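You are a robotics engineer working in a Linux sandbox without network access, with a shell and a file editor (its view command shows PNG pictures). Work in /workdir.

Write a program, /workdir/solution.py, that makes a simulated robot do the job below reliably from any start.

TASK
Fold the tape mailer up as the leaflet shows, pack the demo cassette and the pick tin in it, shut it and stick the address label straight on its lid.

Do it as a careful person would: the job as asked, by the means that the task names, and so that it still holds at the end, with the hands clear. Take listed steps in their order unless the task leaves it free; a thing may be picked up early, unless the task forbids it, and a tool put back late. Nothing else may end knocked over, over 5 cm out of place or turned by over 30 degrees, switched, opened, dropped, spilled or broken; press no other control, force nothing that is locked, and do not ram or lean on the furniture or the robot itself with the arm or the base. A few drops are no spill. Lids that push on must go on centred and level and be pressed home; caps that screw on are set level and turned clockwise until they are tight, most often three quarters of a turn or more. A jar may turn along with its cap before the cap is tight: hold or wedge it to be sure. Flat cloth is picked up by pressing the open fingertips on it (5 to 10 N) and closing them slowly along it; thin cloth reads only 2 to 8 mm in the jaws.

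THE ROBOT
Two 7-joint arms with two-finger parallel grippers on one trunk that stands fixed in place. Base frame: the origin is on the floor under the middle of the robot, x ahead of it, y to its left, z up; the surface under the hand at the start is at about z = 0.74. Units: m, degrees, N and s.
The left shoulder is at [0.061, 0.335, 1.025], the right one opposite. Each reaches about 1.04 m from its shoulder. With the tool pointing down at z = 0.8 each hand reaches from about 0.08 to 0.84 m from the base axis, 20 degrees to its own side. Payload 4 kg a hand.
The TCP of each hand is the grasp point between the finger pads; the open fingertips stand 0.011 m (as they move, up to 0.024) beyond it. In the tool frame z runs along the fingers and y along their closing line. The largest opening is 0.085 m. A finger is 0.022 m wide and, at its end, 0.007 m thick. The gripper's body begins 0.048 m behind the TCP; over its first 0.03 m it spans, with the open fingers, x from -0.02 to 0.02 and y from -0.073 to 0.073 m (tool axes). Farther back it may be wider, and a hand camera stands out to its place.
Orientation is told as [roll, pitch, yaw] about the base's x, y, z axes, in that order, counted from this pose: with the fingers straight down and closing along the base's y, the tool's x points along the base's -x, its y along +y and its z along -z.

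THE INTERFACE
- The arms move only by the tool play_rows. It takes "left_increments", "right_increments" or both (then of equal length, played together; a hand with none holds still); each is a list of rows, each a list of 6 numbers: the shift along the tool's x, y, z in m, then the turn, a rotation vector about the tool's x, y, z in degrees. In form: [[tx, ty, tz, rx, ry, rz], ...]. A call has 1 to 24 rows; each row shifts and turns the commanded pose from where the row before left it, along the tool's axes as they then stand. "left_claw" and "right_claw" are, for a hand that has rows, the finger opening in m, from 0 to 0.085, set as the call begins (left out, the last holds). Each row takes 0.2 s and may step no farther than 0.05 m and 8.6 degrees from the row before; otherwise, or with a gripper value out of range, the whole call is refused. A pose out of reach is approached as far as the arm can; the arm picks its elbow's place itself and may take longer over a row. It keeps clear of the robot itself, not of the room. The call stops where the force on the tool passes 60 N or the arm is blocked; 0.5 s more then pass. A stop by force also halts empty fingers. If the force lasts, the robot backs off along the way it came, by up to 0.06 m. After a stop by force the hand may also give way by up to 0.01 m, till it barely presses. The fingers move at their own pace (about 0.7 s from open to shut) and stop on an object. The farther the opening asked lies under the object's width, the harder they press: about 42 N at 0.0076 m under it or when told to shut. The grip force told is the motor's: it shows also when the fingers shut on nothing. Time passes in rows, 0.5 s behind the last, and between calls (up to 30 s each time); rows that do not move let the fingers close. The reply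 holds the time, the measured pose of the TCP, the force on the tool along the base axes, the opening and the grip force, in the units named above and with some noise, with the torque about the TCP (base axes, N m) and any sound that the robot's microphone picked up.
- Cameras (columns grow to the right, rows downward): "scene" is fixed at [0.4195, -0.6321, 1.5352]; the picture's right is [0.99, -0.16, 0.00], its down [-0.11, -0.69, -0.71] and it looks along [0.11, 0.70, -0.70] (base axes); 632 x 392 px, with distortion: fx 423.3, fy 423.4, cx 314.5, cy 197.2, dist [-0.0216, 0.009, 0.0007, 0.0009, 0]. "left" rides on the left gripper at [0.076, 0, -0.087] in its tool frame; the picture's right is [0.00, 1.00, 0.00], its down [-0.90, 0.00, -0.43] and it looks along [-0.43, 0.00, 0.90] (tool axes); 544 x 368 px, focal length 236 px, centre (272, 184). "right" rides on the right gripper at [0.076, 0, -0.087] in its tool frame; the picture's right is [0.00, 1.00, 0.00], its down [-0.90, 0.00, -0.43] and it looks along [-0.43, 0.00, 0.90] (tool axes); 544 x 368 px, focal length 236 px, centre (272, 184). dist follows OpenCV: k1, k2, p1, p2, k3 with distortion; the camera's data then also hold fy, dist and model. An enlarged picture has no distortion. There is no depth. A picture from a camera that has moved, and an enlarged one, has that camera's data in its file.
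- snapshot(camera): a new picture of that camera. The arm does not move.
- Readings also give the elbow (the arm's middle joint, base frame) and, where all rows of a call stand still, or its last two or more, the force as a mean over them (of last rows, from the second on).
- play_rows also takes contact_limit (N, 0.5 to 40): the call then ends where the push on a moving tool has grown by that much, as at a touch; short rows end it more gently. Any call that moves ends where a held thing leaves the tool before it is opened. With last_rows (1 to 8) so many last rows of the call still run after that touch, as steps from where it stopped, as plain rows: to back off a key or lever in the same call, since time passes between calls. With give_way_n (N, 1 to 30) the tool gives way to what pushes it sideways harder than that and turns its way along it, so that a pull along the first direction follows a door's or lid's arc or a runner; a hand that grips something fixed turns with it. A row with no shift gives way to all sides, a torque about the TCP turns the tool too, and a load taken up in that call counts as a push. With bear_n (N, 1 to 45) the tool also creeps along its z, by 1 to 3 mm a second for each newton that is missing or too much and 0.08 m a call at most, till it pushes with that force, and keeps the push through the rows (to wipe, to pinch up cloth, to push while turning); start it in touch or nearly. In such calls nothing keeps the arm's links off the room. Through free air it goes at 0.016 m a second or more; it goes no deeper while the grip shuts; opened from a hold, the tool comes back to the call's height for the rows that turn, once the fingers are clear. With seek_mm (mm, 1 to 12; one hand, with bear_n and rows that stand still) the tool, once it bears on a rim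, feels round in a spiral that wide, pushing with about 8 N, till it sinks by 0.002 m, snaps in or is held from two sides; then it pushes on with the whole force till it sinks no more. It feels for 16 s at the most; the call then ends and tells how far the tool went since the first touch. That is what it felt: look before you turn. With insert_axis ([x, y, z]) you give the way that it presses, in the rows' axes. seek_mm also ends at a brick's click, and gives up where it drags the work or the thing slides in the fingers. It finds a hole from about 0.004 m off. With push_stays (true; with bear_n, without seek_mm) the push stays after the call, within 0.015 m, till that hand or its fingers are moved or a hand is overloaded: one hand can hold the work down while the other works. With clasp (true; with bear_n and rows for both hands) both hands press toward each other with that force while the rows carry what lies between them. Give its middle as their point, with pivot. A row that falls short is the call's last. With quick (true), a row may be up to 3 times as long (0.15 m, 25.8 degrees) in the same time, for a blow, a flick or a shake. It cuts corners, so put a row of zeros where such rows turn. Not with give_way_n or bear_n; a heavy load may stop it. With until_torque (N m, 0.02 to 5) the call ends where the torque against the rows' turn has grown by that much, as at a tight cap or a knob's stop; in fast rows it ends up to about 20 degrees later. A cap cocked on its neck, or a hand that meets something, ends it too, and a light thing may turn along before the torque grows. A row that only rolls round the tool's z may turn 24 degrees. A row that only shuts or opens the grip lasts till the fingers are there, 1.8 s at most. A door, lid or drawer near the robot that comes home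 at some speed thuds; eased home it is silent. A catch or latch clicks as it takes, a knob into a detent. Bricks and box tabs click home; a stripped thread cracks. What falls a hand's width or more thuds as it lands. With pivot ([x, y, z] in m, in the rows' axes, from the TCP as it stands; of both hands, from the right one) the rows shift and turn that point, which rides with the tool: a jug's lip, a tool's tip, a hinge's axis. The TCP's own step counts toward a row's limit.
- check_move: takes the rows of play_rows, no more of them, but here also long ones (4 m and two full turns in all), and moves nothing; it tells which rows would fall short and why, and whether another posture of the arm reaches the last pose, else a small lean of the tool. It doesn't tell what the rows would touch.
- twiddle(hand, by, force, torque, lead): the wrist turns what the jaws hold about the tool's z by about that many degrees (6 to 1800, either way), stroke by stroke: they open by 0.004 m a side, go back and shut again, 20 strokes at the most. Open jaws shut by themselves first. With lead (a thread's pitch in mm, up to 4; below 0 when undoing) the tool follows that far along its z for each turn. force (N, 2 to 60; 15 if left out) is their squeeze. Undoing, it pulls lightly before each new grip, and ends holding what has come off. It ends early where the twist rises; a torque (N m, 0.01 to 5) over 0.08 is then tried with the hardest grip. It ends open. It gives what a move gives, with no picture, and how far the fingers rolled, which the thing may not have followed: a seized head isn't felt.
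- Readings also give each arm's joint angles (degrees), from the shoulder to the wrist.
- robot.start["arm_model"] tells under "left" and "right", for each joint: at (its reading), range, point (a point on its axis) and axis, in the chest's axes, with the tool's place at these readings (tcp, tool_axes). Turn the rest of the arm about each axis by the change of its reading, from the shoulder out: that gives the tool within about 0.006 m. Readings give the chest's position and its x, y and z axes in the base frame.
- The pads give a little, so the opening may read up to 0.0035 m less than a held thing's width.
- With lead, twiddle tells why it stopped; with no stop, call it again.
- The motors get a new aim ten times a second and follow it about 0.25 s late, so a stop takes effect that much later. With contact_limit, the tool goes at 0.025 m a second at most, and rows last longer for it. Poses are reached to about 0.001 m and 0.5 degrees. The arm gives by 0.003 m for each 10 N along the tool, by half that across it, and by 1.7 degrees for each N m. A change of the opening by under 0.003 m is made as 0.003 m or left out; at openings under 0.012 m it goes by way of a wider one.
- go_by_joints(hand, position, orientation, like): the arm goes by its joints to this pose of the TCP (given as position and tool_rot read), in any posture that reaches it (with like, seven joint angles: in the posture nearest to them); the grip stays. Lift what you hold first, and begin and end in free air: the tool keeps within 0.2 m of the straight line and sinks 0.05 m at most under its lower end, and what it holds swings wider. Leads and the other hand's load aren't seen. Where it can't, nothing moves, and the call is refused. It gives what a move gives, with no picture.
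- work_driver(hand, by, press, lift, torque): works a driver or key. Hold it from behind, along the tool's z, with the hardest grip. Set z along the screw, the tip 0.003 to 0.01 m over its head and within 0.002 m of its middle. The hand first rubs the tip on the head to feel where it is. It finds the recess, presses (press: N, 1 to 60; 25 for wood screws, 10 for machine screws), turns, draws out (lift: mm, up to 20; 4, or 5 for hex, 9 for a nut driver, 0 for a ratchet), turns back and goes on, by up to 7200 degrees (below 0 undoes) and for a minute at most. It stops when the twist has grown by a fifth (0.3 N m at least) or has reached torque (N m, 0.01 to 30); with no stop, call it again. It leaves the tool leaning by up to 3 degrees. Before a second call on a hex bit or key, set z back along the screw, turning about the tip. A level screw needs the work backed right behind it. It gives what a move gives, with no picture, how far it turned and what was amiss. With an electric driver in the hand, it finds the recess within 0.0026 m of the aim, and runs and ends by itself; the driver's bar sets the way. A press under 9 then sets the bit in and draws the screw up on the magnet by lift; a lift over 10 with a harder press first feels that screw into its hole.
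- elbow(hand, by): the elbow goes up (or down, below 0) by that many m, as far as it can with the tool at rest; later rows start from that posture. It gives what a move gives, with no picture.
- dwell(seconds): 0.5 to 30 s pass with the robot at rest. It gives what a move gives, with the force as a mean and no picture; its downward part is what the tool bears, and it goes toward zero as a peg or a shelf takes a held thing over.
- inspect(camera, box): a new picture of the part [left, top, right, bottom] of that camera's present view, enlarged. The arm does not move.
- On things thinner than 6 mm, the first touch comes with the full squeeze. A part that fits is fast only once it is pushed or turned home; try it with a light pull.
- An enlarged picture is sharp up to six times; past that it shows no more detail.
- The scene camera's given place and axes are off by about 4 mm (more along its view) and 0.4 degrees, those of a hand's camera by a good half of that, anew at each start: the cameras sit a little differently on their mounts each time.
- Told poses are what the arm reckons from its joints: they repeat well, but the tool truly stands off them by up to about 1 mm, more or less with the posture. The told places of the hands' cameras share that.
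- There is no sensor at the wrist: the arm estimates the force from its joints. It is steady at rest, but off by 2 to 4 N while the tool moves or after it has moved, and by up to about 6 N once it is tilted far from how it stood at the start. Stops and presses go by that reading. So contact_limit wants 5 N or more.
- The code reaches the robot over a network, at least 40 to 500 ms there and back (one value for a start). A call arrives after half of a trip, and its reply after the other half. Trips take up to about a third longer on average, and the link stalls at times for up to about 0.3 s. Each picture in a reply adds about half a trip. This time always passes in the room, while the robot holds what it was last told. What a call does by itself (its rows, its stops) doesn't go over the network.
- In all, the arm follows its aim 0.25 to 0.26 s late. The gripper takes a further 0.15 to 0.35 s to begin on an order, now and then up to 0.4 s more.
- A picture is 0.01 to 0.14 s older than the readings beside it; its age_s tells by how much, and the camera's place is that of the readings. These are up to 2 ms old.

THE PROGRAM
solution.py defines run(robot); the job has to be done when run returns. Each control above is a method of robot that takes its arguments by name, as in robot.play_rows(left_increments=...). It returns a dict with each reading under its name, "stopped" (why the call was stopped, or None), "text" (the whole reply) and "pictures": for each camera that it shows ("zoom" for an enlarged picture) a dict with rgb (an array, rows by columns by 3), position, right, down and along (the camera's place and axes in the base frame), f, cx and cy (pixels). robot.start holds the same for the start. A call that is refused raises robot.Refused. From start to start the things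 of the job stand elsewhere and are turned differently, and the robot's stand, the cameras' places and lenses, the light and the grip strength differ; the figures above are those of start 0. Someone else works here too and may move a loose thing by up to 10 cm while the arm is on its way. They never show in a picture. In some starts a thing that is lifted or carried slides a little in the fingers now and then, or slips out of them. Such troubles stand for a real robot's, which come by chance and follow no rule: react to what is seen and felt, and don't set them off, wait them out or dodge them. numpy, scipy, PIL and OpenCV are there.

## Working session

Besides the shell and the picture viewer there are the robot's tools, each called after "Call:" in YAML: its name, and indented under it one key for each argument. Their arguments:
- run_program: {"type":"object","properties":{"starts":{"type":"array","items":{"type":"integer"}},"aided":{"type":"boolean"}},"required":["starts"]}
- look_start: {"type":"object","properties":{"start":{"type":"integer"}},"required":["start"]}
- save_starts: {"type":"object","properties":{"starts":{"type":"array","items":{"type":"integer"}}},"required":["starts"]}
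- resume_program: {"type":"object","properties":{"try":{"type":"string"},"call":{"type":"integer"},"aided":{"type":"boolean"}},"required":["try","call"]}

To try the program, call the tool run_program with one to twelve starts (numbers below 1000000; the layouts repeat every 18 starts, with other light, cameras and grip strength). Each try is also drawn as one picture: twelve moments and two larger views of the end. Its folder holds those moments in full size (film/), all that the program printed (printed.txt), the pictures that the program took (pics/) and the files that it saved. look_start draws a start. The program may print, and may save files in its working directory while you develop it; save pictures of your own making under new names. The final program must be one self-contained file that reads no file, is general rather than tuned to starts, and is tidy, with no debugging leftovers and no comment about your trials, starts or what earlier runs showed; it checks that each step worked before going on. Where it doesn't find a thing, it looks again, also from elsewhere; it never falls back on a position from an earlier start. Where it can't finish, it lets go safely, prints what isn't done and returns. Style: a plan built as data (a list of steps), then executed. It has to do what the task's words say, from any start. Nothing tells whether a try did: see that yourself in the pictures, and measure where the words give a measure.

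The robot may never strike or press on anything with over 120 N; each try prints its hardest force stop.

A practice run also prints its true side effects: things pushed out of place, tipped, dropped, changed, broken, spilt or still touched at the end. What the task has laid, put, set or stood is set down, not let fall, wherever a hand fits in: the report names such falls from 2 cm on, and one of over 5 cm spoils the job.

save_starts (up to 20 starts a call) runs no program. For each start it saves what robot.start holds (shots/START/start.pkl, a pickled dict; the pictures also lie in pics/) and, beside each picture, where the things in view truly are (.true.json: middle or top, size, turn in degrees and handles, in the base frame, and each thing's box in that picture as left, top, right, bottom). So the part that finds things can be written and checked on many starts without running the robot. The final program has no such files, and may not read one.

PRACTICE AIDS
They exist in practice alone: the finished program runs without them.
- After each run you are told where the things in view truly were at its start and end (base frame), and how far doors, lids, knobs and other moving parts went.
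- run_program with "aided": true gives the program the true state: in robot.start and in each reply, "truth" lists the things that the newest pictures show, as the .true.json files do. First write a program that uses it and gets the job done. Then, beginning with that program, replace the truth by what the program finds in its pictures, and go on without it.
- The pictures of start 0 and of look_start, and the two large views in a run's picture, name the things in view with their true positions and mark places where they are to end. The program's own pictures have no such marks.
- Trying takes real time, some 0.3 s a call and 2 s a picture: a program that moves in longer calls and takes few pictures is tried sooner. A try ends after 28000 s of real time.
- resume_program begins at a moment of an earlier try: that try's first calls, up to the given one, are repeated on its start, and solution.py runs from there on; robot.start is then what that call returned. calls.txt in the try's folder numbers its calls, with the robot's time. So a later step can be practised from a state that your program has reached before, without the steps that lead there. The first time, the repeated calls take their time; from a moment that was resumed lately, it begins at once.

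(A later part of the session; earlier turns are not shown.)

Call:
run_program:
  starts: [64,85,71,78,84,80,63,69,72,77,100,103]
  aided: true

```text
start 64: the program ran to its end; ended at 755 s after 466 calls; force stops 0; side effects: none; picture: runs/097_start64/film.png
truly, at the start (base frame, m): tape mailer middle [0.61, 0.083, 0.741], turned -29.0 degrees; demo cassette middle [0.588, 0.497, 0.786], turned 75.0 degrees; tape mailer inside top [0.612, 0.087, 0.743], turned -29.0 degrees; pick tin middle [0.655, 0.478, 0.76], turned 75.0 degrees; address label middle [0.63, -0.231, 0.816], turned -75.0 degrees; tape mailer left front ear middle [0.485, 0.067, 0.741], turned to -0.0 degrees (shut 90.0, open 0.0); tape mailer front wall middle [0.573, 0.017, 0.741], turned to 0.0 degrees (shut 90.0, open 0.0); order board middle [0.617, 0.489, 0.751], turned 75.0 degrees; tape mailer left lid wing middle [0.603, 0.26, 0.741], turned to 0.0 degrees (shut 90.0, open 0.0); tape mailer left back ear middle [0.558, 0.198, 0.741], turned to 0.0 degrees (shut 90.0, open 0.0); tape mailer right front ear middle [0.662, -0.031, 0.741], turned to -0.0 degrees (shut 90.0, open 0.0); tape mailer left outer wall middle [0.513, 0.137, 0.741], turned to -0.0 degrees (shut 90.0, open 0.0); tape mailer left wall top middle [0.486, 0.152, 0.741], turned to -0.0 degrees (shut 90.0, open 0.0); tape mailer left inner wall middle [0.46, 0.167, 0.741], turned to -0.0 degrees (shut 90.0, open 0.0); label feeder middle [0.683, -0.217, 0.777], turned -75.0 degrees; tape mailer tuck flap middle [0.718, 0.278, 0.741], turned to -0.0 degrees (shut 90.0, open 0.0)
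truly, at the end (base frame, m): address label middle [0.544, 0.033, 0.796], turned -89.0 degrees; tape mailer left wall top middle [0.547, -0.066, 0.797], turned to 78.3 degrees (shut 90.0, open 0.0); tape mailer right wall top middle [0.543, 0.094, 0.797], turned to 90.4 degrees (shut 90.0, open 0.0); tape mailer left lid wing middle [0.546, -0.058, 0.774], turned to 88.9 degrees (shut 90.0, open 0.0); tape mailer left outer wall middle [0.547, -0.07, 0.769], turned to 89.6 degrees (shut 90.0, open 0.0); tape mailer right lid wing middle [0.542, 0.086, 0.774], turned to 88.9 degrees (shut 90.0, open 0.0); tape mailer right outer wall middle [0.543, 0.097, 0.769], turned to 89.5 degrees (shut 90.0, open 0.0); tape mailer left inner wall middle [0.547, -0.062, 0.771], turned to 100.8 degrees (shut 90.0, open 0.0); tape mailer right inner wall middle [0.543, 0.09, 0.77], turned to 88.9 degrees (shut 90.0, open 0.0); tape mailer lid middle [0.545, 0.014, 0.794], turned to 91.5 degrees (shut 90.0, open 0.0); label feeder middle [0.683, -0.217, 0.777], turned -75.0 degrees; tape mailer back wall middle [0.497, 0.013, 0.769], turned to 91.3 degrees (shut 90.0, open 0.0); tape mailer tuck flap middle [0.591, 0.015, 0.768], turned to 88.0 degrees (shut 90.0, open 0.0); tape mailer front wall middle [0.594, 0.015, 0.769], turned to 89.2 degrees (shut 90.0, open 0.0); order board middle [0.617, 0.489, 0.751], turned 75.0 degrees
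truly, parts that move: tape mailer left front ear turns from 90 (shut) to 0 (open) degrees: -0 at the start, -18.8 to 160 on the way, 89.4 at the end; tape mailer front wall turns from 90 (shut) to 0 (open) degrees: 0 at the start, 0 to 143.1 on the way, 89.2 at the end; tape mailer left lid wing turns from 90 (shut) to 0 (open) degrees: 0 at the start, 0 to 151.5 on the way, 88.9 at the end; tape mailer left back ear turns from 90 (shut) to 0 (open) degrees: 0 at the start, -22.8 to 162.8 on the way, 89.4 at the end; tape mailer right front ear turns from 90 (shut) to 0 (open) degrees: -0 at the start, -18.8 to 151.1 on the way, 89.4 at the end; tape mailer left outer wall turns from 90 (shut) to 0 (open) degrees: -0 at the start, -1.7 to 90.5 on the way, 89.6 at the end; tape mailer left wall top turns from 90 (shut) to 0 (open) degrees: -0 at the start, -0 to 81.6 on the way, 78.3 at the end; tape mailer left inner wall turns from 90 (shut) to 0 (open) degrees: -0 at the start, -0 to 133.6 on the way, 100.8 at the end
The mailer is folded, packed, shut and labelled.

start 85: the program ran to its end; ended at 757 s after 456 calls; force stops 0; side effects: none; picture: runs/097_start85/film.png
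truly, at the start (base frame, m): tape mailer middle [0.628, -0.043, 0.741], turned -22.0 degrees; demo cassette middle [0.564, 0.286, 0.786], turned -143.0 degrees; tape mailer inside top [0.629, -0.039, 0.743], turned -22.0 degrees; pick tin middle [0.522, 0.341, 0.76], turned -143.0 degrees; address label middle [0.56, -0.225, 0.816], turned -106.0 degrees; order board middle [0.546, 0.309, 0.751], turned -143.0 degrees; label feeder middle [0.613, -0.241, 0.777], turned -106.0 degrees; tape mailer left lid wing middle [0.599, 0.132, 0.741], turned to 0.0 degrees (shut 90.0, open 0.0); tape mailer left back ear middle [0.562, 0.064, 0.741], turned to 0.0 degrees (shut 90.0, open 0.0); tape mailer left inner wall middle [0.468, 0.021, 0.741], turned to -0.0 degrees (shut 90.0, open 0.0); tape mailer left front ear middle [0.506, -0.075, 0.741], turned to -0.0 degrees (shut 90.0, open 0.0); tape mailer front wall middle [0.599, -0.114, 0.741], turned to 0.0 degrees (shut 90.0, open 0.0); tape mailer left wall top middle [0.496, 0.01, 0.741], turned to -0.0 degrees (shut 90.0, open 0.0); tape mailer tuck flap middle [0.71, 0.164, 0.741], turned to -0.0 degrees (shut 90.0, open 0.0); tape mailer left outer wall middle [0.525, -0.002, 0.741], turned to -0.0 degrees (shut 90.0, open 0.0); tape mailer lid middle [0.684, 0.098, 0.741], turned to -0.0 degrees (shut 90.0, open 0.0)
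truly, at the end (base frame, m): address label middle [0.491, -0.017, 0.796], turned -82.0 degrees; tape mailer right wall top middle [0.484, 0.045, 0.796], turned to 93.7 degrees (shut 90.0, open 0.0); tape mailer left wall top middle [0.508, -0.114, 0.797], turned to 82.5 degrees (shut 90.0, open 0.0); tape mailer right lid wing middle [0.484, 0.037, 0.774], turned to 88.9 degrees (shut 90.0, open 0.0); tape mailer right outer wall middle [0.483, 0.048, 0.769], turned to 89.5 degrees (shut 90.0, open 0.0); tape mailer left lid wing middle [0.506, -0.106, 0.774], turned to 88.9 degrees (shut 90.0, open 0.0); tape mailer left outer wall middle [0.509, -0.117, 0.769], turned to 89.5 degrees (shut 90.0, open 0.0); tape mailer right inner wall middle [0.484, 0.041, 0.769], turned to 85.6 degrees (shut 90.0, open 0.0); tape mailer left inner wall middle [0.507, -0.11, 0.771], turned to 96.7 degrees (shut 90.0, open 0.0); label feeder middle [0.613, -0.241, 0.777], turned -106.0 degrees; tape mailer lid middle [0.495, -0.034, 0.794], turned to 91.5 degrees (shut 90.0, open 0.0); tape mailer back wall middle [0.448, -0.042, 0.769], turned to 91.3 degrees (shut 90.0, open 0.0); tape mailer tuck flap middle [0.542, -0.027, 0.768], turned to 88.0 degrees (shut 90.0, open 0.0); tape mailer front wall middle [0.545, -0.027, 0.769], turned to 89.2 degrees (shut 90.0, open 0.0); order board middle [0.546, 0.309, 0.751], turned -143.0 degrees
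truly, parts that move: tape mailer left lid wing turns from 90 (shut) to 0 (open) degrees: 0 at the start, 0 to 149.6 on the way, 88.9 at the end; tape mailer left back ear turns from 90 (shut) to 0 (open) degrees: 0 at the start, -23.6 to 161.6 on the way, 89.4 at the end; tape mailer left inner wall turns from 90 (shut) to 0 (open) degrees: -0 at the start, -0 to 137.9 on the way, 96.7 at the end; tape mailer left front ear turns from 90 (shut) to 0 (open) degrees: -0 at the start, -27.2 to 156.9 on the way, 89.4 at the end; tape mailer front wall turns from 90 (shut) to 0 (open) degrees: 0 at the start, 0 to 146.1 on the way, 89.2 at the end; tape mailer left wall top turns from 90 (shut) to 0 (open) degrees: -0 at the start, -0.3 to 86.1 on the way, 82.5 at the end; tape mailer tuck flap turns from 90 (shut) to 0 (open) degrees: -0 at the start, -0 to 113.1 on the way, 88 at the end; tape mailer left outer wall turns from 90 (shut) to 0 (open) degrees: -0 at the start, -0.7 to 90.5 on the way, 89.5 at the end
The mailer is folded, packed, shut and labelled.

start 71: the program ran to its end; ended at 686 s after 436 calls; force stops 0; side effects: none; picture: runs/097_start71/film.png
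truly, at the start (base frame, m): tape mailer middle [0.556, 0.011, 0.741], turned 23.0 degrees; demo cassette middle [0.615, 0.411, 0.786], turned -90.0 degrees; tape mailer inside top [0.555, 0.014, 0.743], turned 23.0 degrees; pick tin middle [0.545, 0.41, 0.76], turned -90.0 degrees; address label middle [0.57, -0.276, 0.816], turned -115.0 degrees; order board middle [0.585, 0.41, 0.751], turned -90.0 degrees; tape mailer left front ear middle [0.493, -0.098, 0.741], turned to -0.0 degrees (shut 90.0, open 0.0); label feeder middle [0.62, -0.299, 0.777], turned -115.0 degrees; tape mailer tuck flap middle [0.468, 0.215, 0.741], turned to -0.0 degrees (shut 90.0, open 0.0); tape mailer front wall middle [0.586, -0.059, 0.741], turned to 0.0 degrees (shut 90.0, open 0.0); tape mailer left outer wall middle [0.454, -0.033, 0.741], turned to -0.0 degrees (shut 90.0, open 0.0); tape mailer left wall top middle [0.426, -0.045, 0.741], turned to -0.0 degrees (shut 90.0, open 0.0); tape mailer left inner wall middle [0.398, -0.057, 0.741], turned to -0.0 degrees (shut 90.0, open 0.0); tape mailer right lid wing middle [0.58, 0.186, 0.741], turned to 0.0 degrees (shut 90.0, open 0.0); tape mailer lid middle [0.496, 0.15, 0.741], turned to -0.0 degrees (shut 90.0, open 0.0); tape mailer right front ear middle [0.679, -0.018, 0.741], turned to -0.0 degrees (shut 90.0, open 0.0)
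truly, at the end (base frame, m): address label middle [0.503, 0.053, 0.796], turned -82.0 degrees; tape mailer left wall top middle [0.518, -0.045, 0.797], turned to 81.5 degrees (shut 90.0, open 0.0); tape mailer right wall top middle [0.495, 0.113, 0.796], turned to 92.1 degrees (shut 90.0, open 0.0); tape mailer right lid wing middle [0.495, 0.105, 0.774], turned to 88.9 degrees (shut 90.0, open 0.0); tape mailer right outer wall middle [0.494, 0.117, 0.769], turned to 89.5 degrees (shut 90.0, open 0.0); tape mailer left lid wing middle [0.516, -0.038, 0.774], turned to 88.9 degrees (shut 90.0, open 0.0); tape mailer left outer wall middle [0.518, -0.049, 0.769], turned to 89.5 degrees (shut 90.0, open 0.0); tape mailer left inner wall middle [0.517, -0.042, 0.771], turned to 97.6 degrees (shut 90.0, open 0.0); tape mailer right inner wall middle [0.495, 0.11, 0.77], turned to 87.1 degrees (shut 90.0, open 0.0); tape mailer lid middle [0.506, 0.034, 0.794], turned to 91.5 degrees (shut 90.0, open 0.0); tape mailer back wall middle [0.458, 0.027, 0.769], turned to 91.3 degrees (shut 90.0, open 0.0); tape mailer tuck flap middle [0.552, 0.041, 0.768], turned to 88.0 degrees (shut 90.0, open 0.0); tape mailer front wall middle [0.555, 0.041, 0.769], turned to 89.2 degrees (shut 90.0, open 0.0); label feeder middle [0.62, -0.299, 0.777], turned -115.0 degrees; order board middle [0.585, 0.41, 0.751], turned -90.0 degrees
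truly, parts that move: tape mailer left front ear turns from 90 (shut) to 0 (open) degrees: -0 at the start, -22.2 to 156.8 on the way, 89.4 at the end; tape mailer tuck flap turns from 90 (shut) to 0 (open) degrees: -0 at the start, -0 to 119.7 on the way, 88 at the end; tape mailer front wall turns from 90 (shut) to 0 (open) degrees: 0 at the start, 0 to 144.3 on the way, 89.2 at the end; tape mailer left outer wall turns from 90 (shut) to 0 (open) degrees: -0 at the start, -1.2 to 90.5 on the way, 89.5 at the end; tape mailer left wall top turns from 90 (shut) to 0 (open) degrees: -0 at the start, -0 to 86.1 on the way, 81.5 at the end; tape mailer left inner wall turns from 90 (shut) to 0 (open) degrees: -0 at the start, -0 to 137.7 on the way, 97.6 at the end; tape mailer right lid wing turns from 90 (shut) to 0 (open) degrees: 0 at the start, 0 to 150.3 on the way, 88.9 at the end; tape mailer lid turns from 90 (shut) to 0 (open) degrees: -0 at the start, -4.6 to 91.5 on the way, 91.5 at the end
The mailer is folded, packed, shut and labelled.

start 78: the program ran to its end; ended at 784 s after 475 calls; force stops 0; side effects: none; picture: runs/097_start78/film.png
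truly, at the start (base frame, m): tape mailer middle [0.624, 0.094, 0.742], turned -90.0 degrees; demo cassette middle [0.581, 0.36, 0.786], turned -95.0 degrees; tape mailer inside top [0.628, 0.094, 0.743], turned -90.0 degrees; pick tin middle [0.512, 0.366, 0.76], turned -95.0 degrees; address label middle [0.582, -0.218, 0.816], turned -81.0 degrees; tape mailer right front ear middle [0.548, -0.006, 0.742], turned to 0.0 degrees (shut 90.0, open 0.0); order board middle [0.552, 0.363, 0.752], turned -95.0 degrees; tape mailer right wall top middle [0.622, -0.048, 0.742], turned to -0.0 degrees (shut 90.0, open 0.0); tape mailer right inner wall middle [0.622, -0.078, 0.742], turned to 0.0 degrees (shut 90.0, open 0.0); tape mailer right outer wall middle [0.623, -0.017, 0.742], turned to -0.0 degrees (shut 90.0, open 0.0); tape mailer front wall middle [0.547, 0.095, 0.742], turned to -0.0 degrees (shut 90.0, open 0.0); label feeder middle [0.636, -0.209, 0.777], turned -81.0 degrees; tape mailer left inner wall middle [0.625, 0.266, 0.742], turned to 0.0 degrees (shut 90.0, open 0.0); tape mailer left wall top middle [0.625, 0.236, 0.742], turned to -0.0 degrees (shut 90.0, open 0.0); tape mailer left front ear middle [0.549, 0.196, 0.742], turned to -0.0 degrees (shut 90.0, open 0.0); tape mailer left outer wall middle [0.625, 0.205, 0.742], turned to -0.0 degrees (shut 90.0, open 0.0)
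truly, at the end (base frame, m): address label middle [0.503, 0.053, 0.796], turned -75.0 degrees; tape mailer right wall top middle [0.485, 0.112, 0.797], turned to 87.3 degrees (shut 90.0, open 0.0); tape mailer left wall top middle [0.53, -0.042, 0.797], turned to 89.7 degrees (shut 90.0, open 0.0); tape mailer right lid wing middle [0.487, 0.104, 0.774], turned to 88.9 degrees (shut 90.0, open 0.0); tape mailer right outer wall middle [0.484, 0.115, 0.769], turned to 89.5 degrees (shut 90.0, open 0.0); tape mailer left lid wing middle [0.527, -0.035, 0.774], turned to 88.9 degrees (shut 90.0, open 0.0); tape mailer left outer wall middle [0.531, -0.045, 0.769], turned to 89.5 degrees (shut 90.0, open 0.0); tape mailer right inner wall middle [0.486, 0.108, 0.77], turned to 91.9 degrees (shut 90.0, open 0.0); tape mailer left inner wall middle [0.529, -0.039, 0.77], turned to 89.5 degrees (shut 90.0, open 0.0); label feeder middle [0.636, -0.209, 0.777], turned -81.0 degrees; tape mailer lid middle [0.508, 0.035, 0.794], turned to 91.5 degrees (shut 90.0, open 0.0); tape mailer back wall middle [0.461, 0.021, 0.769], turned to 91.3 degrees (shut 90.0, open 0.0); tape mailer tuck flap middle [0.552, 0.048, 0.768], turned to 88.0 degrees (shut 90.0, open 0.0); tape mailer front wall middle [0.555, 0.049, 0.769], turned to 89.2 degrees (shut 90.0, open 0.0); order board middle [0.547, 0.359, 0.751], turned -99.0 degrees
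truly, parts that move: tape mailer right front ear turns from 90 (shut) to 0 (open) degrees: 0 at the start, -24.8 to 148.5 on the way, 89.4 at the end; tape mailer right wall top turns from 90 (shut) to 0 (open) degrees: -0 at the start, -0.6 to 94.4 on the way, 87.3 at the end; tape mailer right inner wall turns from 90 (shut) to 0 (open) degrees: 0 at the start, 0 to 136.9 on the way, 91.9 at the end; tape mailer right outer wall turns from 90 (shut) to 0 (open) degrees: -0 at the start, -0.2 to 90.5 on the way, 89.5 at the end; tape mailer front wall turns from 90 (shut) to 0 (open) degrees: -0 at the start, -0 to 145.3 on the way, 89.2 at the end; tape mailer left inner wall turns from 90 (shut) to 0 (open) degrees: 0 at the start, 0 to 137.3 on the way, 89.5 at the end; tape mailer left wall top turns from 90 (shut) to 0 (open) degrees: -0 at the start, -0 to 94.1 on the way, 89.7 at the end; tape mailer left front ear turns from 90 (shut) to 0 (open) degrees: -0 at the start, -24.8 to 160 on the way, 89.4 at the end
The mailer is folded, packed, shut and labelled.

start 84: the program ran to its end; ended at 895 s after 463 calls; force stops 0; side effects: none; picture: runs/097_start84/film.png
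truly, at the start (base frame, m): tape mailer middle [0.462, 0.031, 0.741], turned -149.0 degrees; demo cassette middle [0.48, 0.243, 0.786], turned 166.0 degrees; tape mailer inside top [0.464, 0.027, 0.743], turned -149.0 degrees; pick tin middle [0.496, 0.312, 0.76], turned 166.0 degrees; address label middle [0.378, -0.294, 0.816], turned -87.0 degrees; label feeder middle [0.433, -0.291, 0.777], turned -87.0 degrees; tape mailer right lid wing middle [0.462, -0.147, 0.741], turned to 0.0 degrees (shut 90.0, open 0.0); tape mailer tuck flap middle [0.577, -0.16, 0.741], turned to -0.0 degrees (shut 90.0, open 0.0); tape mailer lid middle [0.54, -0.099, 0.741], turned to -0.0 degrees (shut 90.0, open 0.0); tape mailer right back ear middle [0.414, -0.086, 0.741], turned to 0.0 degrees (shut 90.0, open 0.0); tape mailer back wall middle [0.502, -0.035, 0.741], turned to -0.0 degrees (shut 90.0, open 0.0); tape mailer left lid wing middle [0.619, -0.052, 0.741], turned to 0.0 degrees (shut 90.0, open 0.0); order board middle [0.487, 0.273, 0.751], turned 166.0 degrees; tape mailer right outer wall middle [0.367, -0.027, 0.741], turned to -0.0 degrees (shut 90.0, open 0.0); tape mailer left back ear middle [0.587, 0.019, 0.741], turned to 0.0 degrees (shut 90.0, open 0.0); tape mailer right wall top middle [0.34, -0.043, 0.741], turned to -0.0 degrees (shut 90.0, open 0.0)
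truly, at the end (base frame, m): address label middle [0.562, -0.054, 0.796], turned -74.0 degrees; tape mailer right wall top middle [0.545, 0.005, 0.796], turned to 90.6 degrees (shut 90.0, open 0.0); tape mailer left wall top middle [0.591, -0.149, 0.797], turned to 82.7 degrees (shut 90.0, open 0.0); tape mailer right lid wing middle [0.546, -0.003, 0.774], turned to 88.9 degrees (shut 90.0, open 0.0); tape mailer right outer wall middle [0.544, 0.008, 0.769], turned to 89.5 degrees (shut 90.0, open 0.0); tape mailer left lid wing middle [0.587, -0.142, 0.774], turned to 88.9 degrees (shut 90.0, open 0.0); tape mailer left outer wall middle [0.592, -0.152, 0.769], turned to 89.5 degrees (shut 90.0, open 0.0); tape mailer left inner wall middle [0.59, -0.145, 0.771], turned to 96.5 degrees (shut 90.0, open 0.0); tape mailer right inner wall middle [0.546, 0.001, 0.77], turned to 88.6 degrees (shut 90.0, open 0.0); tape mailer lid middle [0.568, -0.072, 0.794], turned to 91.5 degrees (shut 90.0, open 0.0); tape mailer back wall middle [0.522, -0.086, 0.769], turned to 91.3 degrees (shut 90.0, open 0.0); label feeder middle [0.433, -0.291, 0.777], turned -87.0 degrees; tape mailer tuck flap middle [0.612, -0.059, 0.768], turned to 88.0 degrees (shut 90.0, open 0.0); tape mailer front wall middle [0.615, -0.058, 0.769], turned to 89.2 degrees (shut 90.0, open 0.0); order board middle [0.487, 0.273, 0.751], turned 166.0 degrees; mailer leaflet middle [0.841, -0.063, 0.873], turned -99.0 degrees
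truly, parts that move: tape mailer right lid wing turns from 90 (shut) to 0 (open) degrees: 0 at the start, 0 to 146.2 on the way, 88.9 at the end; tape mailer tuck flap turns from 90 (shut) to 0 (open) degrees: -0 at the start, -0 to 113.5 on the way, 88 at the end; tape mailer lid turns from 90 (shut) to 0 (open) degrees: -0 at the start, -3.7 to 91.5 on the way, 91.5 at the end; tape mailer right back ear turns from 90 (shut) to 0 (open) degrees: 0 at the start, -26.5 to 153.7 on the way, 89.4 at the end; tape mailer back wall turns from 90 (shut) to 0 (open) degrees: -0 at the start, -0 to 147.6 on the way, 91.3 at the end; tape mailer left lid wing turns from 90 (shut) to 0 (open) degrees: 0 at the start, 0 to 152.4 on the way, 88.9 at the end; tape mailer right outer wall turns from 90 (shut) to 0 (open) degrees: -0 at the start, -0.2 to 90.6 on the way, 89.5 at the end; tape mailer left back ear turns from 90 (shut) to 0 (open) degrees: 0 at the start, -26.5 to 158.4 on the way, 89.4 at the end
The mailer is folded, packed, shut and labelled.

start 80: the program ran to its end; ended at 771 s after 463 calls; force stops 0; side effects: none; picture: runs/097_start80/film.png
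truly, at the start (base frame, m): tape mailer middle [0.634, -0.029, 0.741], turned -89.0 degrees; demo cassette middle [0.735, 0.334, 0.786], turned 46.0 degrees; tape mailer inside top [0.638, -0.029, 0.743], turned -89.0 degrees; pick tin middle [0.785, 0.284, 0.76], turned 46.0 degrees; address label middle [0.589, -0.359, 0.816], turned -82.0 degrees; tape mailer right front ear middle [0.561, -0.131, 0.741], turned to -0.0 degrees (shut 90.0, open 0.0); label feeder middle [0.644, -0.351, 0.777], turned -82.0 degrees; tape mailer right inner wall middle [0.637, -0.201, 0.741], turned to -0.0 degrees (shut 90.0, open 0.0); tape mailer right wall top middle [0.636, -0.171, 0.741], turned to -0.0 degrees (shut 90.0, open 0.0); tape mailer right outer wall middle [0.636, -0.14, 0.741], turned to -0.0 degrees (shut 90.0, open 0.0); tape mailer front wall middle [0.558, -0.03, 0.741], turned to 0.0 degrees (shut 90.0, open 0.0); tape mailer right back ear middle [0.711, -0.129, 0.741], turned to 0.0 degrees (shut 90.0, open 0.0); tape mailer back wall middle [0.711, -0.028, 0.741], turned to -0.0 degrees (shut 90.0, open 0.0); tape mailer left front ear middle [0.558, 0.071, 0.741], turned to -0.0 degrees (shut 90.0, open 0.0); tape mailer right lid wing middle [0.787, -0.119, 0.741], turned to 0.0 degrees (shut 90.0, open 0.0); tape mailer left outer wall middle [0.633, 0.082, 0.741], turned to -0.0 degrees (shut 90.0, open 0.0)
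truly, at the end (base frame, m): address label middle [0.553, -0.009, 0.796], turned -83.0 degrees; tape mailer right wall top middle [0.545, 0.052, 0.797], turned to 87.7 degrees (shut 90.0, open 0.0); tape mailer left wall top middle [0.568, -0.107, 0.797], turned to 88.2 degrees (shut 90.0, open 0.0); tape mailer right lid wing middle [0.545, 0.044, 0.774], turned to 88.9 degrees (shut 90.0, open 0.0); tape mailer right outer wall middle [0.544, 0.055, 0.769], turned to 89.5 degrees (shut 90.0, open 0.0); tape mailer left lid wing middle [0.566, -0.099, 0.774], turned to 88.9 degrees (shut 90.0, open 0.0); tape mailer left outer wall middle [0.568, -0.11, 0.769], turned to 89.5 degrees (shut 90.0, open 0.0); tape mailer right inner wall middle [0.545, 0.048, 0.77], turned to 91.5 degrees (shut 90.0, open 0.0); tape mailer left inner wall middle [0.567, -0.103, 0.77], turned to 91.0 degrees (shut 90.0, open 0.0); tape mailer lid middle [0.556, -0.027, 0.794], turned to 91.5 degrees (shut 90.0, open 0.0); tape mailer back wall middle [0.508, -0.034, 0.769], turned to 91.3 degrees (shut 90.0, open 0.0); tape mailer tuck flap middle [0.602, -0.021, 0.768], turned to 88.0 degrees (shut 90.0, open 0.0); tape mailer front wall middle [0.605, -0.02, 0.769], turned to 89.2 degrees (shut 90.0, open 0.0); label feeder middle [0.644, -0.351, 0.777], turned -82.0 degrees; order board middle [0.757, 0.312, 0.751], turned 46.0 degrees
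truly, parts that move: tape mailer right front ear turns from 90 (shut) to 0 (open) degrees: -0 at the start, -27.9 to 153.1 on the way, 89.4 at the end; tape mailer right inner wall turns from 90 (shut) to 0 (open) degrees: -0 at the start, -0 to 130.2 on the way, 91.5 at the end; tape mailer right wall top turns from 90 (shut) to 0 (open) degrees: -0 at the start, -0 to 90.4 on the way, 87.7 at the end; tape mailer right outer wall turns from 90 (shut) to 0 (open) degrees: -0 at the start, -0.2 to 90.6 on the way, 89.5 at the end; tape mailer front wall turns from 90 (shut) to 0 (open) degrees: 0 at the start, 0 to 146.4 on the way, 89.2 at the end; tape mailer right back ear turns from 90 (shut) to 0 (open) degrees: 0 at the start, -23.5 to 154.9 on the way, 89.4 at the end; tape mailer back wall turns from 90 (shut) to 0 (open) degrees: -0 at the start, -0 to 146.6 on the way, 91.3 at the end; tape mailer left front ear turns from 90 (shut) to 0 (open) degrees: -0 at the start, -27.9 to 156.1 on the way, 89.4 at the end
The mailer is folded, packed, shut and labelled.

start 63: the program ran to its end; ended at 736 s after 437 calls; force stops 0; side effects: none; picture: runs/097_start63/film.png
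truly, at the start (base frame, m): tape mailer middle [0.494, 0.085, 0.741], turned 153.0 degrees; demo cassette middle [0.575, 0.369, 0.786], turned 9.0 degrees; tape mailer inside top [0.492, 0.082, 0.743], turned 153.0 degrees; pick tin middle [0.587, 0.3, 0.76], turned 9.0 degrees; address label middle [0.46, -0.27, 0.816], turned -75.0 degrees; order board middle [0.58, 0.339, 0.751], turned 9.0 degrees; red synthesizer lead middle [0.696, 0.515, 0.75]; tape mailer lid middle [0.426, -0.05, 0.741], turned to -0.0 degrees (shut 90.0, open 0.0); tape mailer left lid wing middle [0.507, -0.091, 0.741], turned to 0.0 degrees (shut 90.0, open 0.0); tape mailer tuck flap middle [0.393, -0.113, 0.741], turned to -0.0 degrees (shut 90.0, open 0.0); tape mailer right front ear middle [0.438, 0.198, 0.741], turned to -0.0 degrees (shut 90.0, open 0.0); tape mailer back wall middle [0.46, 0.017, 0.741], turned to -0.0 degrees (shut 90.0, open 0.0); tape mailer left back ear middle [0.55, -0.027, 0.741], turned to 0.0 degrees (shut 90.0, open 0.0); label feeder middle [0.513, -0.256, 0.777], turned -75.0 degrees; yellow synthesizer lead middle [0.697, 0.573, 0.75]; tape mailer right lid wing middle [0.344, -0.008, 0.741], turned to 0.0 degrees (shut 90.0, open 0.0)
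truly, at the end (base frame, m): address label middle [0.502, 0.054, 0.796], turned -83.0 degrees; tape mailer right wall top middle [0.495, 0.115, 0.797], turned to 88.6 degrees (shut 90.0, open 0.0); tape mailer left wall top middle [0.517, -0.044, 0.797], turned to 78.3 degrees (shut 90.0, open 0.0); tape mailer right lid wing middle [0.495, 0.107, 0.774], turned to 88.9 degrees (shut 90.0, open 0.0); tape mailer right outer wall middle [0.495, 0.118, 0.769], turned to 89.5 degrees (shut 90.0, open 0.0); tape mailer left lid wing middle [0.514, -0.037, 0.774], turned to 88.9 degrees (shut 90.0, open 0.0); tape mailer left outer wall middle [0.517, -0.048, 0.769], turned to 89.6 degrees (shut 90.0, open 0.0); tape mailer right inner wall middle [0.496, 0.111, 0.77], turned to 90.7 degrees (shut 90.0, open 0.0); tape mailer left inner wall middle [0.516, -0.041, 0.771], turned to 100.8 degrees (shut 90.0, open 0.0); label feeder middle [0.513, -0.256, 0.777], turned -75.0 degrees; tape mailer lid middle [0.505, 0.035, 0.794], turned to 91.5 degrees (shut 90.0, open 0.0); tape mailer back wall middle [0.458, 0.029, 0.769], turned to 91.3 degrees (shut 90.0, open 0.0); tape mailer tuck flap middle [0.552, 0.041, 0.768], turned to 88.0 degrees (shut 90.0, open 0.0); tape mailer front wall middle [0.555, 0.042, 0.769], turned to 89.2 degrees (shut 90.0, open 0.0); order board middle [0.58, 0.339, 0.751], turned 9.0 degrees; red synthesizer lead middle [0.696, 0.515, 0.75]
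truly, parts that move: tape mailer lid turns from 90 (shut) to 0 (open) degrees: -0 at the start, -4.2 to 91.5 on the way, 91.5 at the end; tape mailer left lid wing turns from 90 (shut) to 0 (open) degrees: 0 at the start, 0 to 150.4 on the way, 88.9 at the end; tape mailer tuck flap turns from 90 (shut) to 0 (open) degrees: -0 at the start, -0 to 113.2 on the way, 88 at the end; tape mailer right front ear turns from 90 (shut) to 0 (open) degrees: -0 at the start, -25.5 to 150.4 on the way, 89.4 at the end; tape mailer back wall turns from 90 (shut) to 0 (open) degrees: -0 at the start, -0 to 147.5 on the way, 91.3 at the end; tape mailer left back ear turns from 90 (shut) to 0 (open) degrees: 0 at the start, -25.9 to 159.6 on the way, 89.4 at the end; tape mailer right lid wing turns from 90 (shut) to 0 (open) degrees: 0 at the start, 0 to 149 on the way, 88.9 at the end; tape mailer right wall top turns from 90 (shut) to 0 (open) degrees: -0 at the start, -0.5 to 94.1 on the way, 88.6 at the end
The mailer is folded, packed, shut and labelled.

start 69: the program ran to its end; ended at 720 s after 438 calls; force stops 0; side effects: none; picture: runs/097_start69/film.png
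truly, at the start (base frame, m): tape mailer middle [0.524, 0.007, 0.741], turned -16.0 degrees; demo cassette middle [0.5, 0.369, 0.786], turned 5.0 degrees; tape mailer inside top [0.525, 0.011, 0.743], turned -16.0 degrees; pick tin middle [0.505, 0.299, 0.76], turned 5.0 degrees; address label middle [0.479, -0.347, 0.816], turned -90.0 degrees; label feeder middle [0.534, -0.347, 0.777], turned -90.0 degrees; tape mailer front wall middle [0.503, -0.066, 0.741], turned to 0.0 degrees (shut 90.0, open 0.0); tape mailer right front ear middle [0.6, -0.093, 0.741], turned to -0.0 degrees (shut 90.0, open 0.0); order board middle [0.502, 0.339, 0.751], turned 5.0 degrees; tape mailer left front ear middle [0.406, -0.037, 0.741], turned to -0.0 degrees (shut 90.0, open 0.0); tape mailer left lid wing middle [0.478, 0.179, 0.741], turned to 0.0 degrees (shut 90.0, open 0.0); tape mailer tuck flap middle [0.586, 0.221, 0.741], turned to -0.0 degrees (shut 90.0, open 0.0); tape mailer right outer wall middle [0.631, -0.024, 0.741], turned to -0.0 degrees (shut 90.0, open 0.0); tape mailer right wall top middle [0.66, -0.032, 0.741], turned to -0.0 degrees (shut 90.0, open 0.0); tape mailer lid middle [0.566, 0.153, 0.741], turned to -0.0 degrees (shut 90.0, open 0.0); tape mailer left back ear middle [0.448, 0.108, 0.741], turned to 0.0 degrees (shut 90.0, open 0.0)
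truly, at the end (base frame, m): address label middle [0.518, 0.005, 0.796], turned -83.0 degrees; tape mailer right wall top middle [0.509, 0.066, 0.797], turned to 87.2 degrees (shut 90.0, open 0.0); tape mailer left wall top middle [0.533, -0.092, 0.797], turned to 83.3 degrees (shut 90.0, open 0.0); tape mailer right lid wing middle [0.509, 0.058, 0.774], turned to 88.9 degrees (shut 90.0, open 0.0); tape mailer right outer wall middle [0.508, 0.069, 0.769], turned to 89.5 degrees (shut 90.0, open 0.0); tape mailer left lid wing middle [0.531, -0.085, 0.774], turned to 88.9 degrees (shut 90.0, open 0.0); tape mailer left outer wall middle [0.534, -0.096, 0.769], turned to 89.5 degrees (shut 90.0, open 0.0); tape mailer right inner wall middle [0.509, 0.062, 0.77], turned to 92.0 degrees (shut 90.0, open 0.0); tape mailer left inner wall middle [0.533, -0.089, 0.771], turned to 95.9 degrees (shut 90.0, open 0.0); tape mailer lid middle [0.521, -0.013, 0.794], turned to 91.5 degrees (shut 90.0, open 0.0); label feeder middle [0.534, -0.347, 0.777], turned -90.0 degrees; tape mailer back wall middle [0.473, -0.021, 0.769], turned to 91.3 degrees (shut 90.0, open 0.0); tape mailer tuck flap middle [0.567, -0.006, 0.768], turned to 88.0 degrees (shut 90.0, open 0.0); tape mailer front wall middle [0.57, -0.006, 0.769], turned to 89.2 degrees (shut 90.0, open 0.0); order board middle [0.502, 0.339, 0.751], turned 5.0 degrees; mailer leaflet middle [0.942, -0.03, 0.873], turned -93.0 degrees
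truly, parts that move: tape mailer front wall turns from 90 (shut) to 0 (open) degrees: 0 at the start, 0 to 146.7 on the way, 89.2 at the end; tape mailer right front ear turns from 90 (shut) to 0 (open) degrees: -0 at the start, -27.9 to 147.7 on the way, 89.4 at the end; tape mailer left front ear turns from 90 (shut) to 0 (open) degrees: -0 at the start, -27.9 to 157.1 on the way, 89.4 at the end; tape mailer left lid wing turns from 90 (shut) to 0 (open) degrees: 0 at the start, 0 to 150.4 on the way, 88.9 at the end; tape mailer tuck flap turns from 90 (shut) to 0 (open) degrees: -0 at the start, -0 to 115.8 on the way, 88 at the end; tape mailer right outer wall turns from 90 (shut) to 0 (open) degrees: -0 at the start, -0.2 to 90.5 on the way, 89.5 at the end; tape mailer right wall top turns from 90 (shut) to 0 (open) degrees: -0 at the start, -0 to 90.2 on the way, 87.2 at the end; tape mailer lid turns from 90 (shut) to 0 (open) degrees: -0 at the start, -3.7 to 91.5 on the way, 91.5 at the end
The mailer is folded, packed, shut and labelled.

start 72: the program ran to its end; ended at 694 s after 435 calls; force stops 0; side effects: none; picture: runs/097_start72/film.png
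truly, at the start (base frame, m): tape mailer middle [0.487, 0.148, 0.741], turned -158.0 degrees; demo cassette middle [0.633, 0.389, 0.786], turned -42.0 degrees; tape mailer inside top [0.488, 0.145, 0.743], turned -158.0 degrees; pick tin middle [0.587, 0.337, 0.76], turned -42.0 degrees; address label middle [0.499, -0.251, 0.816], turned -122.0 degrees; order board middle [0.613, 0.367, 0.751], turned -42.0 degrees; tape mailer left front ear middle [0.552, 0.256, 0.741], turned to -0.0 degrees (shut 90.0, open 0.0); tape mailer front wall middle [0.458, 0.219, 0.741], turned to 0.0 degrees (shut 90.0, open 0.0); tape mailer left outer wall middle [0.589, 0.19, 0.741], turned to -0.0 degrees (shut 90.0, open 0.0); tape mailer left wall top middle [0.618, 0.202, 0.741], turned to -0.0 degrees (shut 90.0, open 0.0); tape mailer right lid wing middle [0.458, -0.027, 0.741], turned to 0.0 degrees (shut 90.0, open 0.0); tape mailer left inner wall middle [0.646, 0.213, 0.741], turned to -0.0 degrees (shut 90.0, open 0.0); tape mailer right front ear middle [0.365, 0.18, 0.741], turned to -0.0 degrees (shut 90.0, open 0.0); tape mailer tuck flap middle [0.57, -0.058, 0.741], turned to -0.0 degrees (shut 90.0, open 0.0); tape mailer right back ear middle [0.421, 0.041, 0.741], turned to 0.0 degrees (shut 90.0, open 0.0); tape mailer lid middle [0.543, 0.008, 0.741], turned to -0.0 degrees (shut 90.0, open 0.0)
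truly, at the end (base frame, m): address label middle [0.504, 0.056, 0.796], turned -81.0 degrees; tape mailer right wall top middle [0.497, 0.116, 0.797], turned to 87.1 degrees (shut 90.0, open 0.0); tape mailer left wall top middle [0.522, -0.042, 0.797], turned to 84.8 degrees (shut 90.0, open 0.0); tape mailer right lid wing middle [0.497, 0.108, 0.774], turned to 88.9 degrees (shut 90.0, open 0.0); tape mailer right outer wall middle [0.496, 0.119, 0.769], turned to 89.5 degrees (shut 90.0, open 0.0); tape mailer left lid wing middle [0.519, -0.035, 0.774], turned to 88.9 degrees (shut 90.0, open 0.0); tape mailer left outer wall middle [0.522, -0.046, 0.769], turned to 89.5 degrees (shut 90.0, open 0.0); tape mailer right inner wall middle [0.497, 0.112, 0.77], turned to 92.1 degrees (shut 90.0, open 0.0); tape mailer left inner wall middle [0.521, -0.039, 0.77], turned to 94.5 degrees (shut 90.0, open 0.0); tape mailer lid middle [0.509, 0.037, 0.794], turned to 91.5 degrees (shut 90.0, open 0.0); label feeder middle [0.545, -0.28, 0.777], turned -122.0 degrees; tape mailer back wall middle [0.461, 0.029, 0.769], turned to 91.3 degrees (shut 90.0, open 0.0); tape mailer tuck flap middle [0.555, 0.044, 0.768], turned to 88.1 degrees (shut 90.0, open 0.0); tape mailer front wall middle [0.558, 0.045, 0.769], turned to 89.1 degrees (shut 90.0, open 0.0); order board middle [0.613, 0.367, 0.751], turned -42.0 degrees
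truly, parts that move: tape mailer left front ear turns from 90 (shut) to 0 (open) degrees: -0 at the start, -26.5 to 157.9 on the way, 89.4 at the end; tape mailer front wall turns from 90 (shut) to 0 (open) degrees: 0 at the start, 0 to 145.8 on the way, 89.1 at the end; tape mailer left outer wall turns from 90 (shut) to 0 (open) degrees: -0 at the start, -0.6 to 90.5 on the way, 89.5 at the end; tape mailer left wall top turns from 90 (shut) to 0 (open) degrees: -0 at the start, -0 to 89.7 on the way, 84.8 at the end; tape mailer right lid wing turns from 90 (shut) to 0 (open) degrees: 0 at the start, 0 to 148.2 on the way, 88.9 at the end; tape mailer left inner wall turns from 90 (shut) to 0 (open) degrees: -0 at the start, -0 to 139.2 on the way, 94.5 at the end; tape mailer right front ear turns from 90 (shut) to 0 (open) degrees: -0 at the start, -26.5 to 150.8 on the way, 89.4 at the end; tape mailer tuck flap turns from 90 (shut) to 0 (open) degrees: -0 at the start, -0 to 116.8 on the way, 88.1 at the end
The mailer is folded, packed, shut and labelled.

start 77: the program ran to its end; ended at 714 s after 457 calls; force stops 0; side effects: none; picture: runs/097_start77/film.png
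truly, at the start (base frame, m): tape mailer middle [0.489, 0.198, 0.741], turned -128.0 degrees; demo cassette middle [0.524, 0.427, 0.786], turned -116.0 degrees; tape mailer inside top [0.492, 0.196, 0.743], turned -128.0 degrees; pick tin middle [0.461, 0.457, 0.76], turned -116.0 degrees; address label middle [0.522, -0.27, 0.816], turned -59.0 degrees; tape mailer right inner wall middle [0.383, 0.063, 0.741], turned to -0.0 degrees (shut 90.0, open 0.0); tape mailer right wall top middle [0.401, 0.087, 0.741], turned to -0.0 degrees (shut 90.0, open 0.0); order board middle [0.497, 0.44, 0.751], turned -116.0 degrees; tape mailer right back ear middle [0.485, 0.073, 0.741], turned to 0.0 degrees (shut 90.0, open 0.0); tape mailer right outer wall middle [0.42, 0.111, 0.741], turned to -0.0 degrees (shut 90.0, open 0.0); tape mailer left front ear middle [0.493, 0.324, 0.741], turned to -0.0 degrees (shut 90.0, open 0.0); tape mailer right lid wing middle [0.551, 0.032, 0.741], turned to 0.0 degrees (shut 90.0, open 0.0); tape mailer right front ear middle [0.367, 0.165, 0.741], turned to -0.0 degrees (shut 90.0, open 0.0); tape mailer left wall top middle [0.577, 0.31, 0.741], turned to -0.0 degrees (shut 90.0, open 0.0); tape mailer left inner wall middle [0.595, 0.333, 0.741], turned to -0.0 degrees (shut 90.0, open 0.0); tape mailer left outer wall middle [0.558, 0.286, 0.741], turned to -0.0 degrees (shut 90.0, open 0.0)
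truly, at the end (base frame, m): address label middle [0.443, 0.139, 0.796], turned -75.0 degrees; tape mailer right wall top middle [0.426, 0.198, 0.797], turned to 90.4 degrees (shut 90.0, open 0.0); tape mailer left wall top middle [0.472, 0.044, 0.797], turned to 79.6 degrees (shut 90.0, open 0.0); tape mailer right lid wing middle [0.427, 0.19, 0.774], turned to 88.9 degrees (shut 90.0, open 0.0); tape mailer right outer wall middle [0.425, 0.201, 0.769], turned to 89.5 degrees (shut 90.0, open 0.0); tape mailer left lid wing middle [0.469, 0.051, 0.774], turned to 88.9 degrees (shut 90.0, open 0.0); tape mailer left outer wall middle [0.473, 0.041, 0.769], turned to 89.6 degrees (shut 90.0, open 0.0); tape mailer left inner wall middle [0.471, 0.048, 0.771], turned to 99.6 degrees (shut 90.0, open 0.0); tape mailer right inner wall middle [0.427, 0.194, 0.77], turned to 88.9 degrees (shut 90.0, open 0.0); tape mailer lid middle [0.449, 0.121, 0.794], turned to 91.5 degrees (shut 90.0, open 0.0); tape mailer back wall middle [0.403, 0.107, 0.769], turned to 91.3 degrees (shut 90.0, open 0.0); tape mailer tuck flap middle [0.494, 0.134, 0.768], turned to 88.0 degrees (shut 90.0, open 0.0); tape mailer front wall middle [0.496, 0.135, 0.769], turned to 89.2 degrees (shut 90.0, open 0.0); label feeder middle [0.569, -0.241, 0.777], turned -59.0 degrees; order board middle [0.497, 0.44, 0.751], turned -116.0 degrees; mailer leaflet middle [0.882, 0.111, 0.873], turned -84.0 degrees
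truly, parts that move: tape mailer right inner wall turns from 90 (shut) to 0 (open) degrees: -0 at the start, -0 to 135.4 on the way, 88.9 at the end; tape mailer right wall top turns from 90 (shut) to 0 (open) degrees: -0 at the start, -0 to 95 on the way, 90.4 at the end; tape mailer right back ear turns from 90 (shut) to 0 (open) degrees: 0 at the start, -25.5 to 154.4 on the way, 89.4 at the end; tape mailer right outer wall turns from 90 (shut) to 0 (open) degrees: -0 at the start, -0.2 to 90.5 on the way, 89.5 at the end; tape mailer left front ear turns from 90 (shut) to 0 (open) degrees: -0 at the start, -27.7 to 157.9 on the way, 89.4 at the end; tape mailer right lid wing turns from 90 (shut) to 0 (open) degrees: 0 at the start, 0 to 150.3 on the way, 88.9 at the end; tape mailer right front ear turns from 90 (shut) to 0 (open) degrees: -0 at the start, -11 to 149.3 on the way, 89.4 at the end; tape mailer left wall top turns from 90 (shut) to 0 (open) degrees: -0 at the start, -0 to 84.4 on the way, 79.6 at the end
The mailer is folded, packed, shut and labelled.

start 100: the program ran to its end; ended at 722 s after 462 calls; force stops 0; side effects: none; picture: runs/097_start100/film.png
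truly, at the start (base frame, m): tape mailer middle [0.61, 0.083, 0.741], turned -29.0 degrees; demo cassette middle [0.588, 0.497, 0.786], turned 75.0 degrees; tape mailer inside top [0.612, 0.087, 0.743], turned -29.0 degrees; pick tin middle [0.655, 0.478, 0.76], turned 75.0 degrees; address label middle [0.63, -0.231, 0.816], turned -75.0 degrees; tape mailer left front ear middle [0.485, 0.067, 0.741], turned to -0.0 degrees (shut 90.0, open 0.0); tape mailer front wall middle [0.573, 0.017, 0.741], turned to 0.0 degrees (shut 90.0, open 0.0); tape mailer left wall top middle [0.486, 0.152, 0.741], turned to -0.0 degrees (shut 90.0, open 0.0); tape mailer left inner wall middle [0.46, 0.167, 0.741], turned to -0.0 degrees (shut 90.0, open 0.0); tape mailer left outer wall middle [0.513, 0.137, 0.741], turned to -0.0 degrees (shut 90.0, open 0.0); order board middle [0.617, 0.489, 0.751], turned 75.0 degrees; tape mailer left lid wing middle [0.603, 0.26, 0.741], turned to 0.0 degrees (shut 90.0, open 0.0); tape mailer left back ear middle [0.558, 0.198, 0.741], turned to 0.0 degrees (shut 90.0, open 0.0); tape mailer right front ear middle [0.662, -0.031, 0.741], turned to -0.0 degrees (shut 90.0, open 0.0); tape mailer tuck flap middle [0.718, 0.278, 0.741], turned to -0.0 degrees (shut 90.0, open 0.0); tape mailer lid middle [0.684, 0.216, 0.741], turned to -0.0 degrees (shut 90.0, open 0.0)
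truly, at the end (base frame, m): address label middle [0.542, 0.032, 0.796], turned -90.0 degrees; tape mailer right wall top middle [0.542, 0.092, 0.797], turned to 89.5 degrees (shut 90.0, open 0.0); tape mailer left wall top middle [0.544, -0.068, 0.797], turned to 89.8 degrees (shut 90.0, open 0.0); tape mailer right lid wing middle [0.541, 0.085, 0.774], turned to 88.9 degrees (shut 90.0, open 0.0); tape mailer right outer wall middle [0.542, 0.096, 0.769], turned to 89.5 degrees (shut 90.0, open 0.0); tape mailer left lid wing middle [0.543, -0.06, 0.774], turned to 88.9 degrees (shut 90.0, open 0.0); tape mailer left outer wall middle [0.544, -0.071, 0.769], turned to 89.5 degrees (shut 90.0, open 0.0); tape mailer right inner wall middle [0.542, 0.089, 0.77], turned to 89.8 degrees (shut 90.0, open 0.0); tape mailer left inner wall middle [0.544, -0.064, 0.77], turned to 89.4 degrees (shut 90.0, open 0.0); tape mailer lid middle [0.543, 0.012, 0.794], turned to 91.5 degrees (shut 90.0, open 0.0); label feeder middle [0.683, -0.217, 0.777], turned -75.0 degrees; tape mailer back wall middle [0.494, 0.012, 0.769], turned to 91.3 degrees (shut 90.0, open 0.0); tape mailer tuck flap middle [0.589, 0.013, 0.768], turned to 88.0 degrees (shut 90.0, open 0.0); tape mailer front wall middle [0.592, 0.013, 0.769], turned to 89.2 degrees (shut 90.0, open 0.0); order board middle [0.617, 0.489, 0.751], turned 75.0 degrees
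truly, parts that move: tape mailer left front ear turns from 90 (shut) to 0 (open) degrees: -0 at the start, -18.9 to 158.3 on the way, 89.4 at the end; tape mailer front wall turns from 90 (shut) to 0 (open) degrees: 0 at the start, 0 to 143.1 on the way, 89.2 at the end; tape mailer left wall top turns from 90 (shut) to 0 (open) degrees: -0 at the start, -0 to 94.3 on the way, 89.8 at the end; tape mailer left inner wall turns from 90 (shut) to 0 (open) degrees: -0 at the start, -0 to 134.2 on the way, 89.4 at the end; tape mailer left outer wall turns from 90 (shut) to 0 (open) degrees: -0 at the start, -0.6 to 90.5 on the way, 89.5 at the end; tape mailer left lid wing turns from 90 (shut) to 0 (open) degrees: 0 at the start, 0 to 147.5 on the way, 88.9 at the end; tape mailer left back ear turns from 90 (shut) to 0 (open) degrees: 0 at the start, -25.3 to 163.7 on the way, 89.4 at the end; tape mailer right front ear turns from 90 (shut) to 0 (open) degrees: -0 at the start, -18.9 to 152.4 on the way, 89.4 at the end
The mailer is folded, packed, shut and labelled.

start 103: the program ran to its end; ended at 744 s after 462 calls; force stops 0; side effects: none; picture: runs/097_start103/film.png
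truly, at the start (base frame, m): tape mailer middle [0.628, -0.043, 0.741], turned -22.0 degrees; demo cassette middle [0.564, 0.286, 0.786], turned -143.0 degrees; tape mailer inside top [0.629, -0.039, 0.743], turned -22.0 degrees; pick tin middle [0.522, 0.341, 0.76], turned -143.0 degrees; address label middle [0.56, -0.225, 0.816], turned -106.0 degrees; label feeder middle [0.613, -0.241, 0.777], turned -106.0 degrees; order board middle [0.546, 0.309, 0.751], turned -143.0 degrees; tape mailer left front ear middle [0.506, -0.075, 0.741], turned to -0.0 degrees (shut 90.0, open 0.0); tape mailer front wall middle [0.599, -0.114, 0.741], turned to 0.0 degrees (shut 90.0, open 0.0); tape mailer left lid wing middle [0.599, 0.132, 0.741], turned to 0.0 degrees (shut 90.0, open 0.0); tape mailer left back ear middle [0.562, 0.064, 0.741], turned to 0.0 degrees (shut 90.0, open 0.0); tape mailer left outer wall middle [0.525, -0.002, 0.741], turned to -0.0 degrees (shut 90.0, open 0.0); tape mailer right front ear middle [0.693, -0.15, 0.741], turned to -0.0 degrees (shut 90.0, open 0.0); tape mailer left wall top middle [0.496, 0.01, 0.741], turned to -0.0 degrees (shut 90.0, open 0.0); tape mailer left inner wall middle [0.468, 0.021, 0.741], turned to -0.0 degrees (shut 90.0, open 0.0); tape mailer tuck flap middle [0.71, 0.164, 0.741], turned to -0.0 degrees (shut 90.0, open 0.0)
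truly, at the end (base frame, m): address label middle [0.492, -0.018, 0.796], turned -81.0 degrees; tape mailer right wall top middle [0.484, 0.043, 0.797], turned to 87.5 degrees (shut 90.0, open 0.0); tape mailer left wall top middle [0.509, -0.115, 0.797], turned to 81.5 degrees (shut 90.0, open 0.0); tape mailer right lid wing middle [0.485, 0.036, 0.774], turned to 88.9 degrees (shut 90.0, open 0.0); tape mailer right outer wall middle [0.484, 0.047, 0.769], turned to 89.5 degrees (shut 90.0, open 0.0); tape mailer left lid wing middle [0.507, -0.107, 0.774], turned to 88.9 degrees (shut 90.0, open 0.0); tape mailer left outer wall middle [0.51, -0.118, 0.769], turned to 89.5 degrees (shut 90.0, open 0.0); tape mailer right inner wall middle [0.485, 0.04, 0.77], turned to 91.8 degrees (shut 90.0, open 0.0); tape mailer left inner wall middle [0.509, -0.111, 0.771], turned to 97.7 degrees (shut 90.0, open 0.0); label feeder middle [0.613, -0.241, 0.777], turned -106.0 degrees; tape mailer lid middle [0.497, -0.036, 0.794], turned to 91.5 degrees (shut 90.0, open 0.0); tape mailer back wall middle [0.449, -0.043, 0.769], turned to 91.3 degrees (shut 90.0, open 0.0); tape mailer tuck flap middle [0.543, -0.029, 0.768], turned to 88.0 degrees (shut 90.0, open 0.0); tape mailer front wall middle [0.546, -0.028, 0.769], turned to 89.2 degrees (shut 90.0, open 0.0); order board middle [0.546, 0.309, 0.751], turned -143.0 degrees
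truly, parts that move: tape mailer left front ear turns from 90 (shut) to 0 (open) degrees: -0 at the start, -25.1 to 156.4 on the way, 89.4 at the end; tape mailer front wall turns from 90 (shut) to 0 (open) degrees: 0 at the start, 0 to 145.4 on the way, 89.2 at the end; tape mailer left lid wing turns from 90 (shut) to 0 (open) degrees: 0 at the start, 0 to 150 on the way, 88.9 at the end; tape mailer left back ear turns from 90 (shut) to 0 (open) degrees: 0 at the start, -21.6 to 165.1 on the way, 89.4 at the end; tape mailer left outer wall turns from 90 (shut) to 0 (open) degrees: -0 at the start, -0.9 to 90.5 on the way, 89.5 at the end; tape mailer right front ear turns from 90 (shut) to 0 (open) degrees: -0 at the start, -25.1 to 149.9 on the way, 89.4 at the end; tape mailer left wall top turns from 90 (shut) to 0 (open) degrees: -0 at the start, -0 to 84.9 on the way, 81.5 at the end; tape mailer left inner wall turns from 90 (shut) to 0 (open) degrees: -0 at the start, -0 to 137.9 on the way, 97.7 at the end
The mailer is folded, packed, shut and labelled.
```

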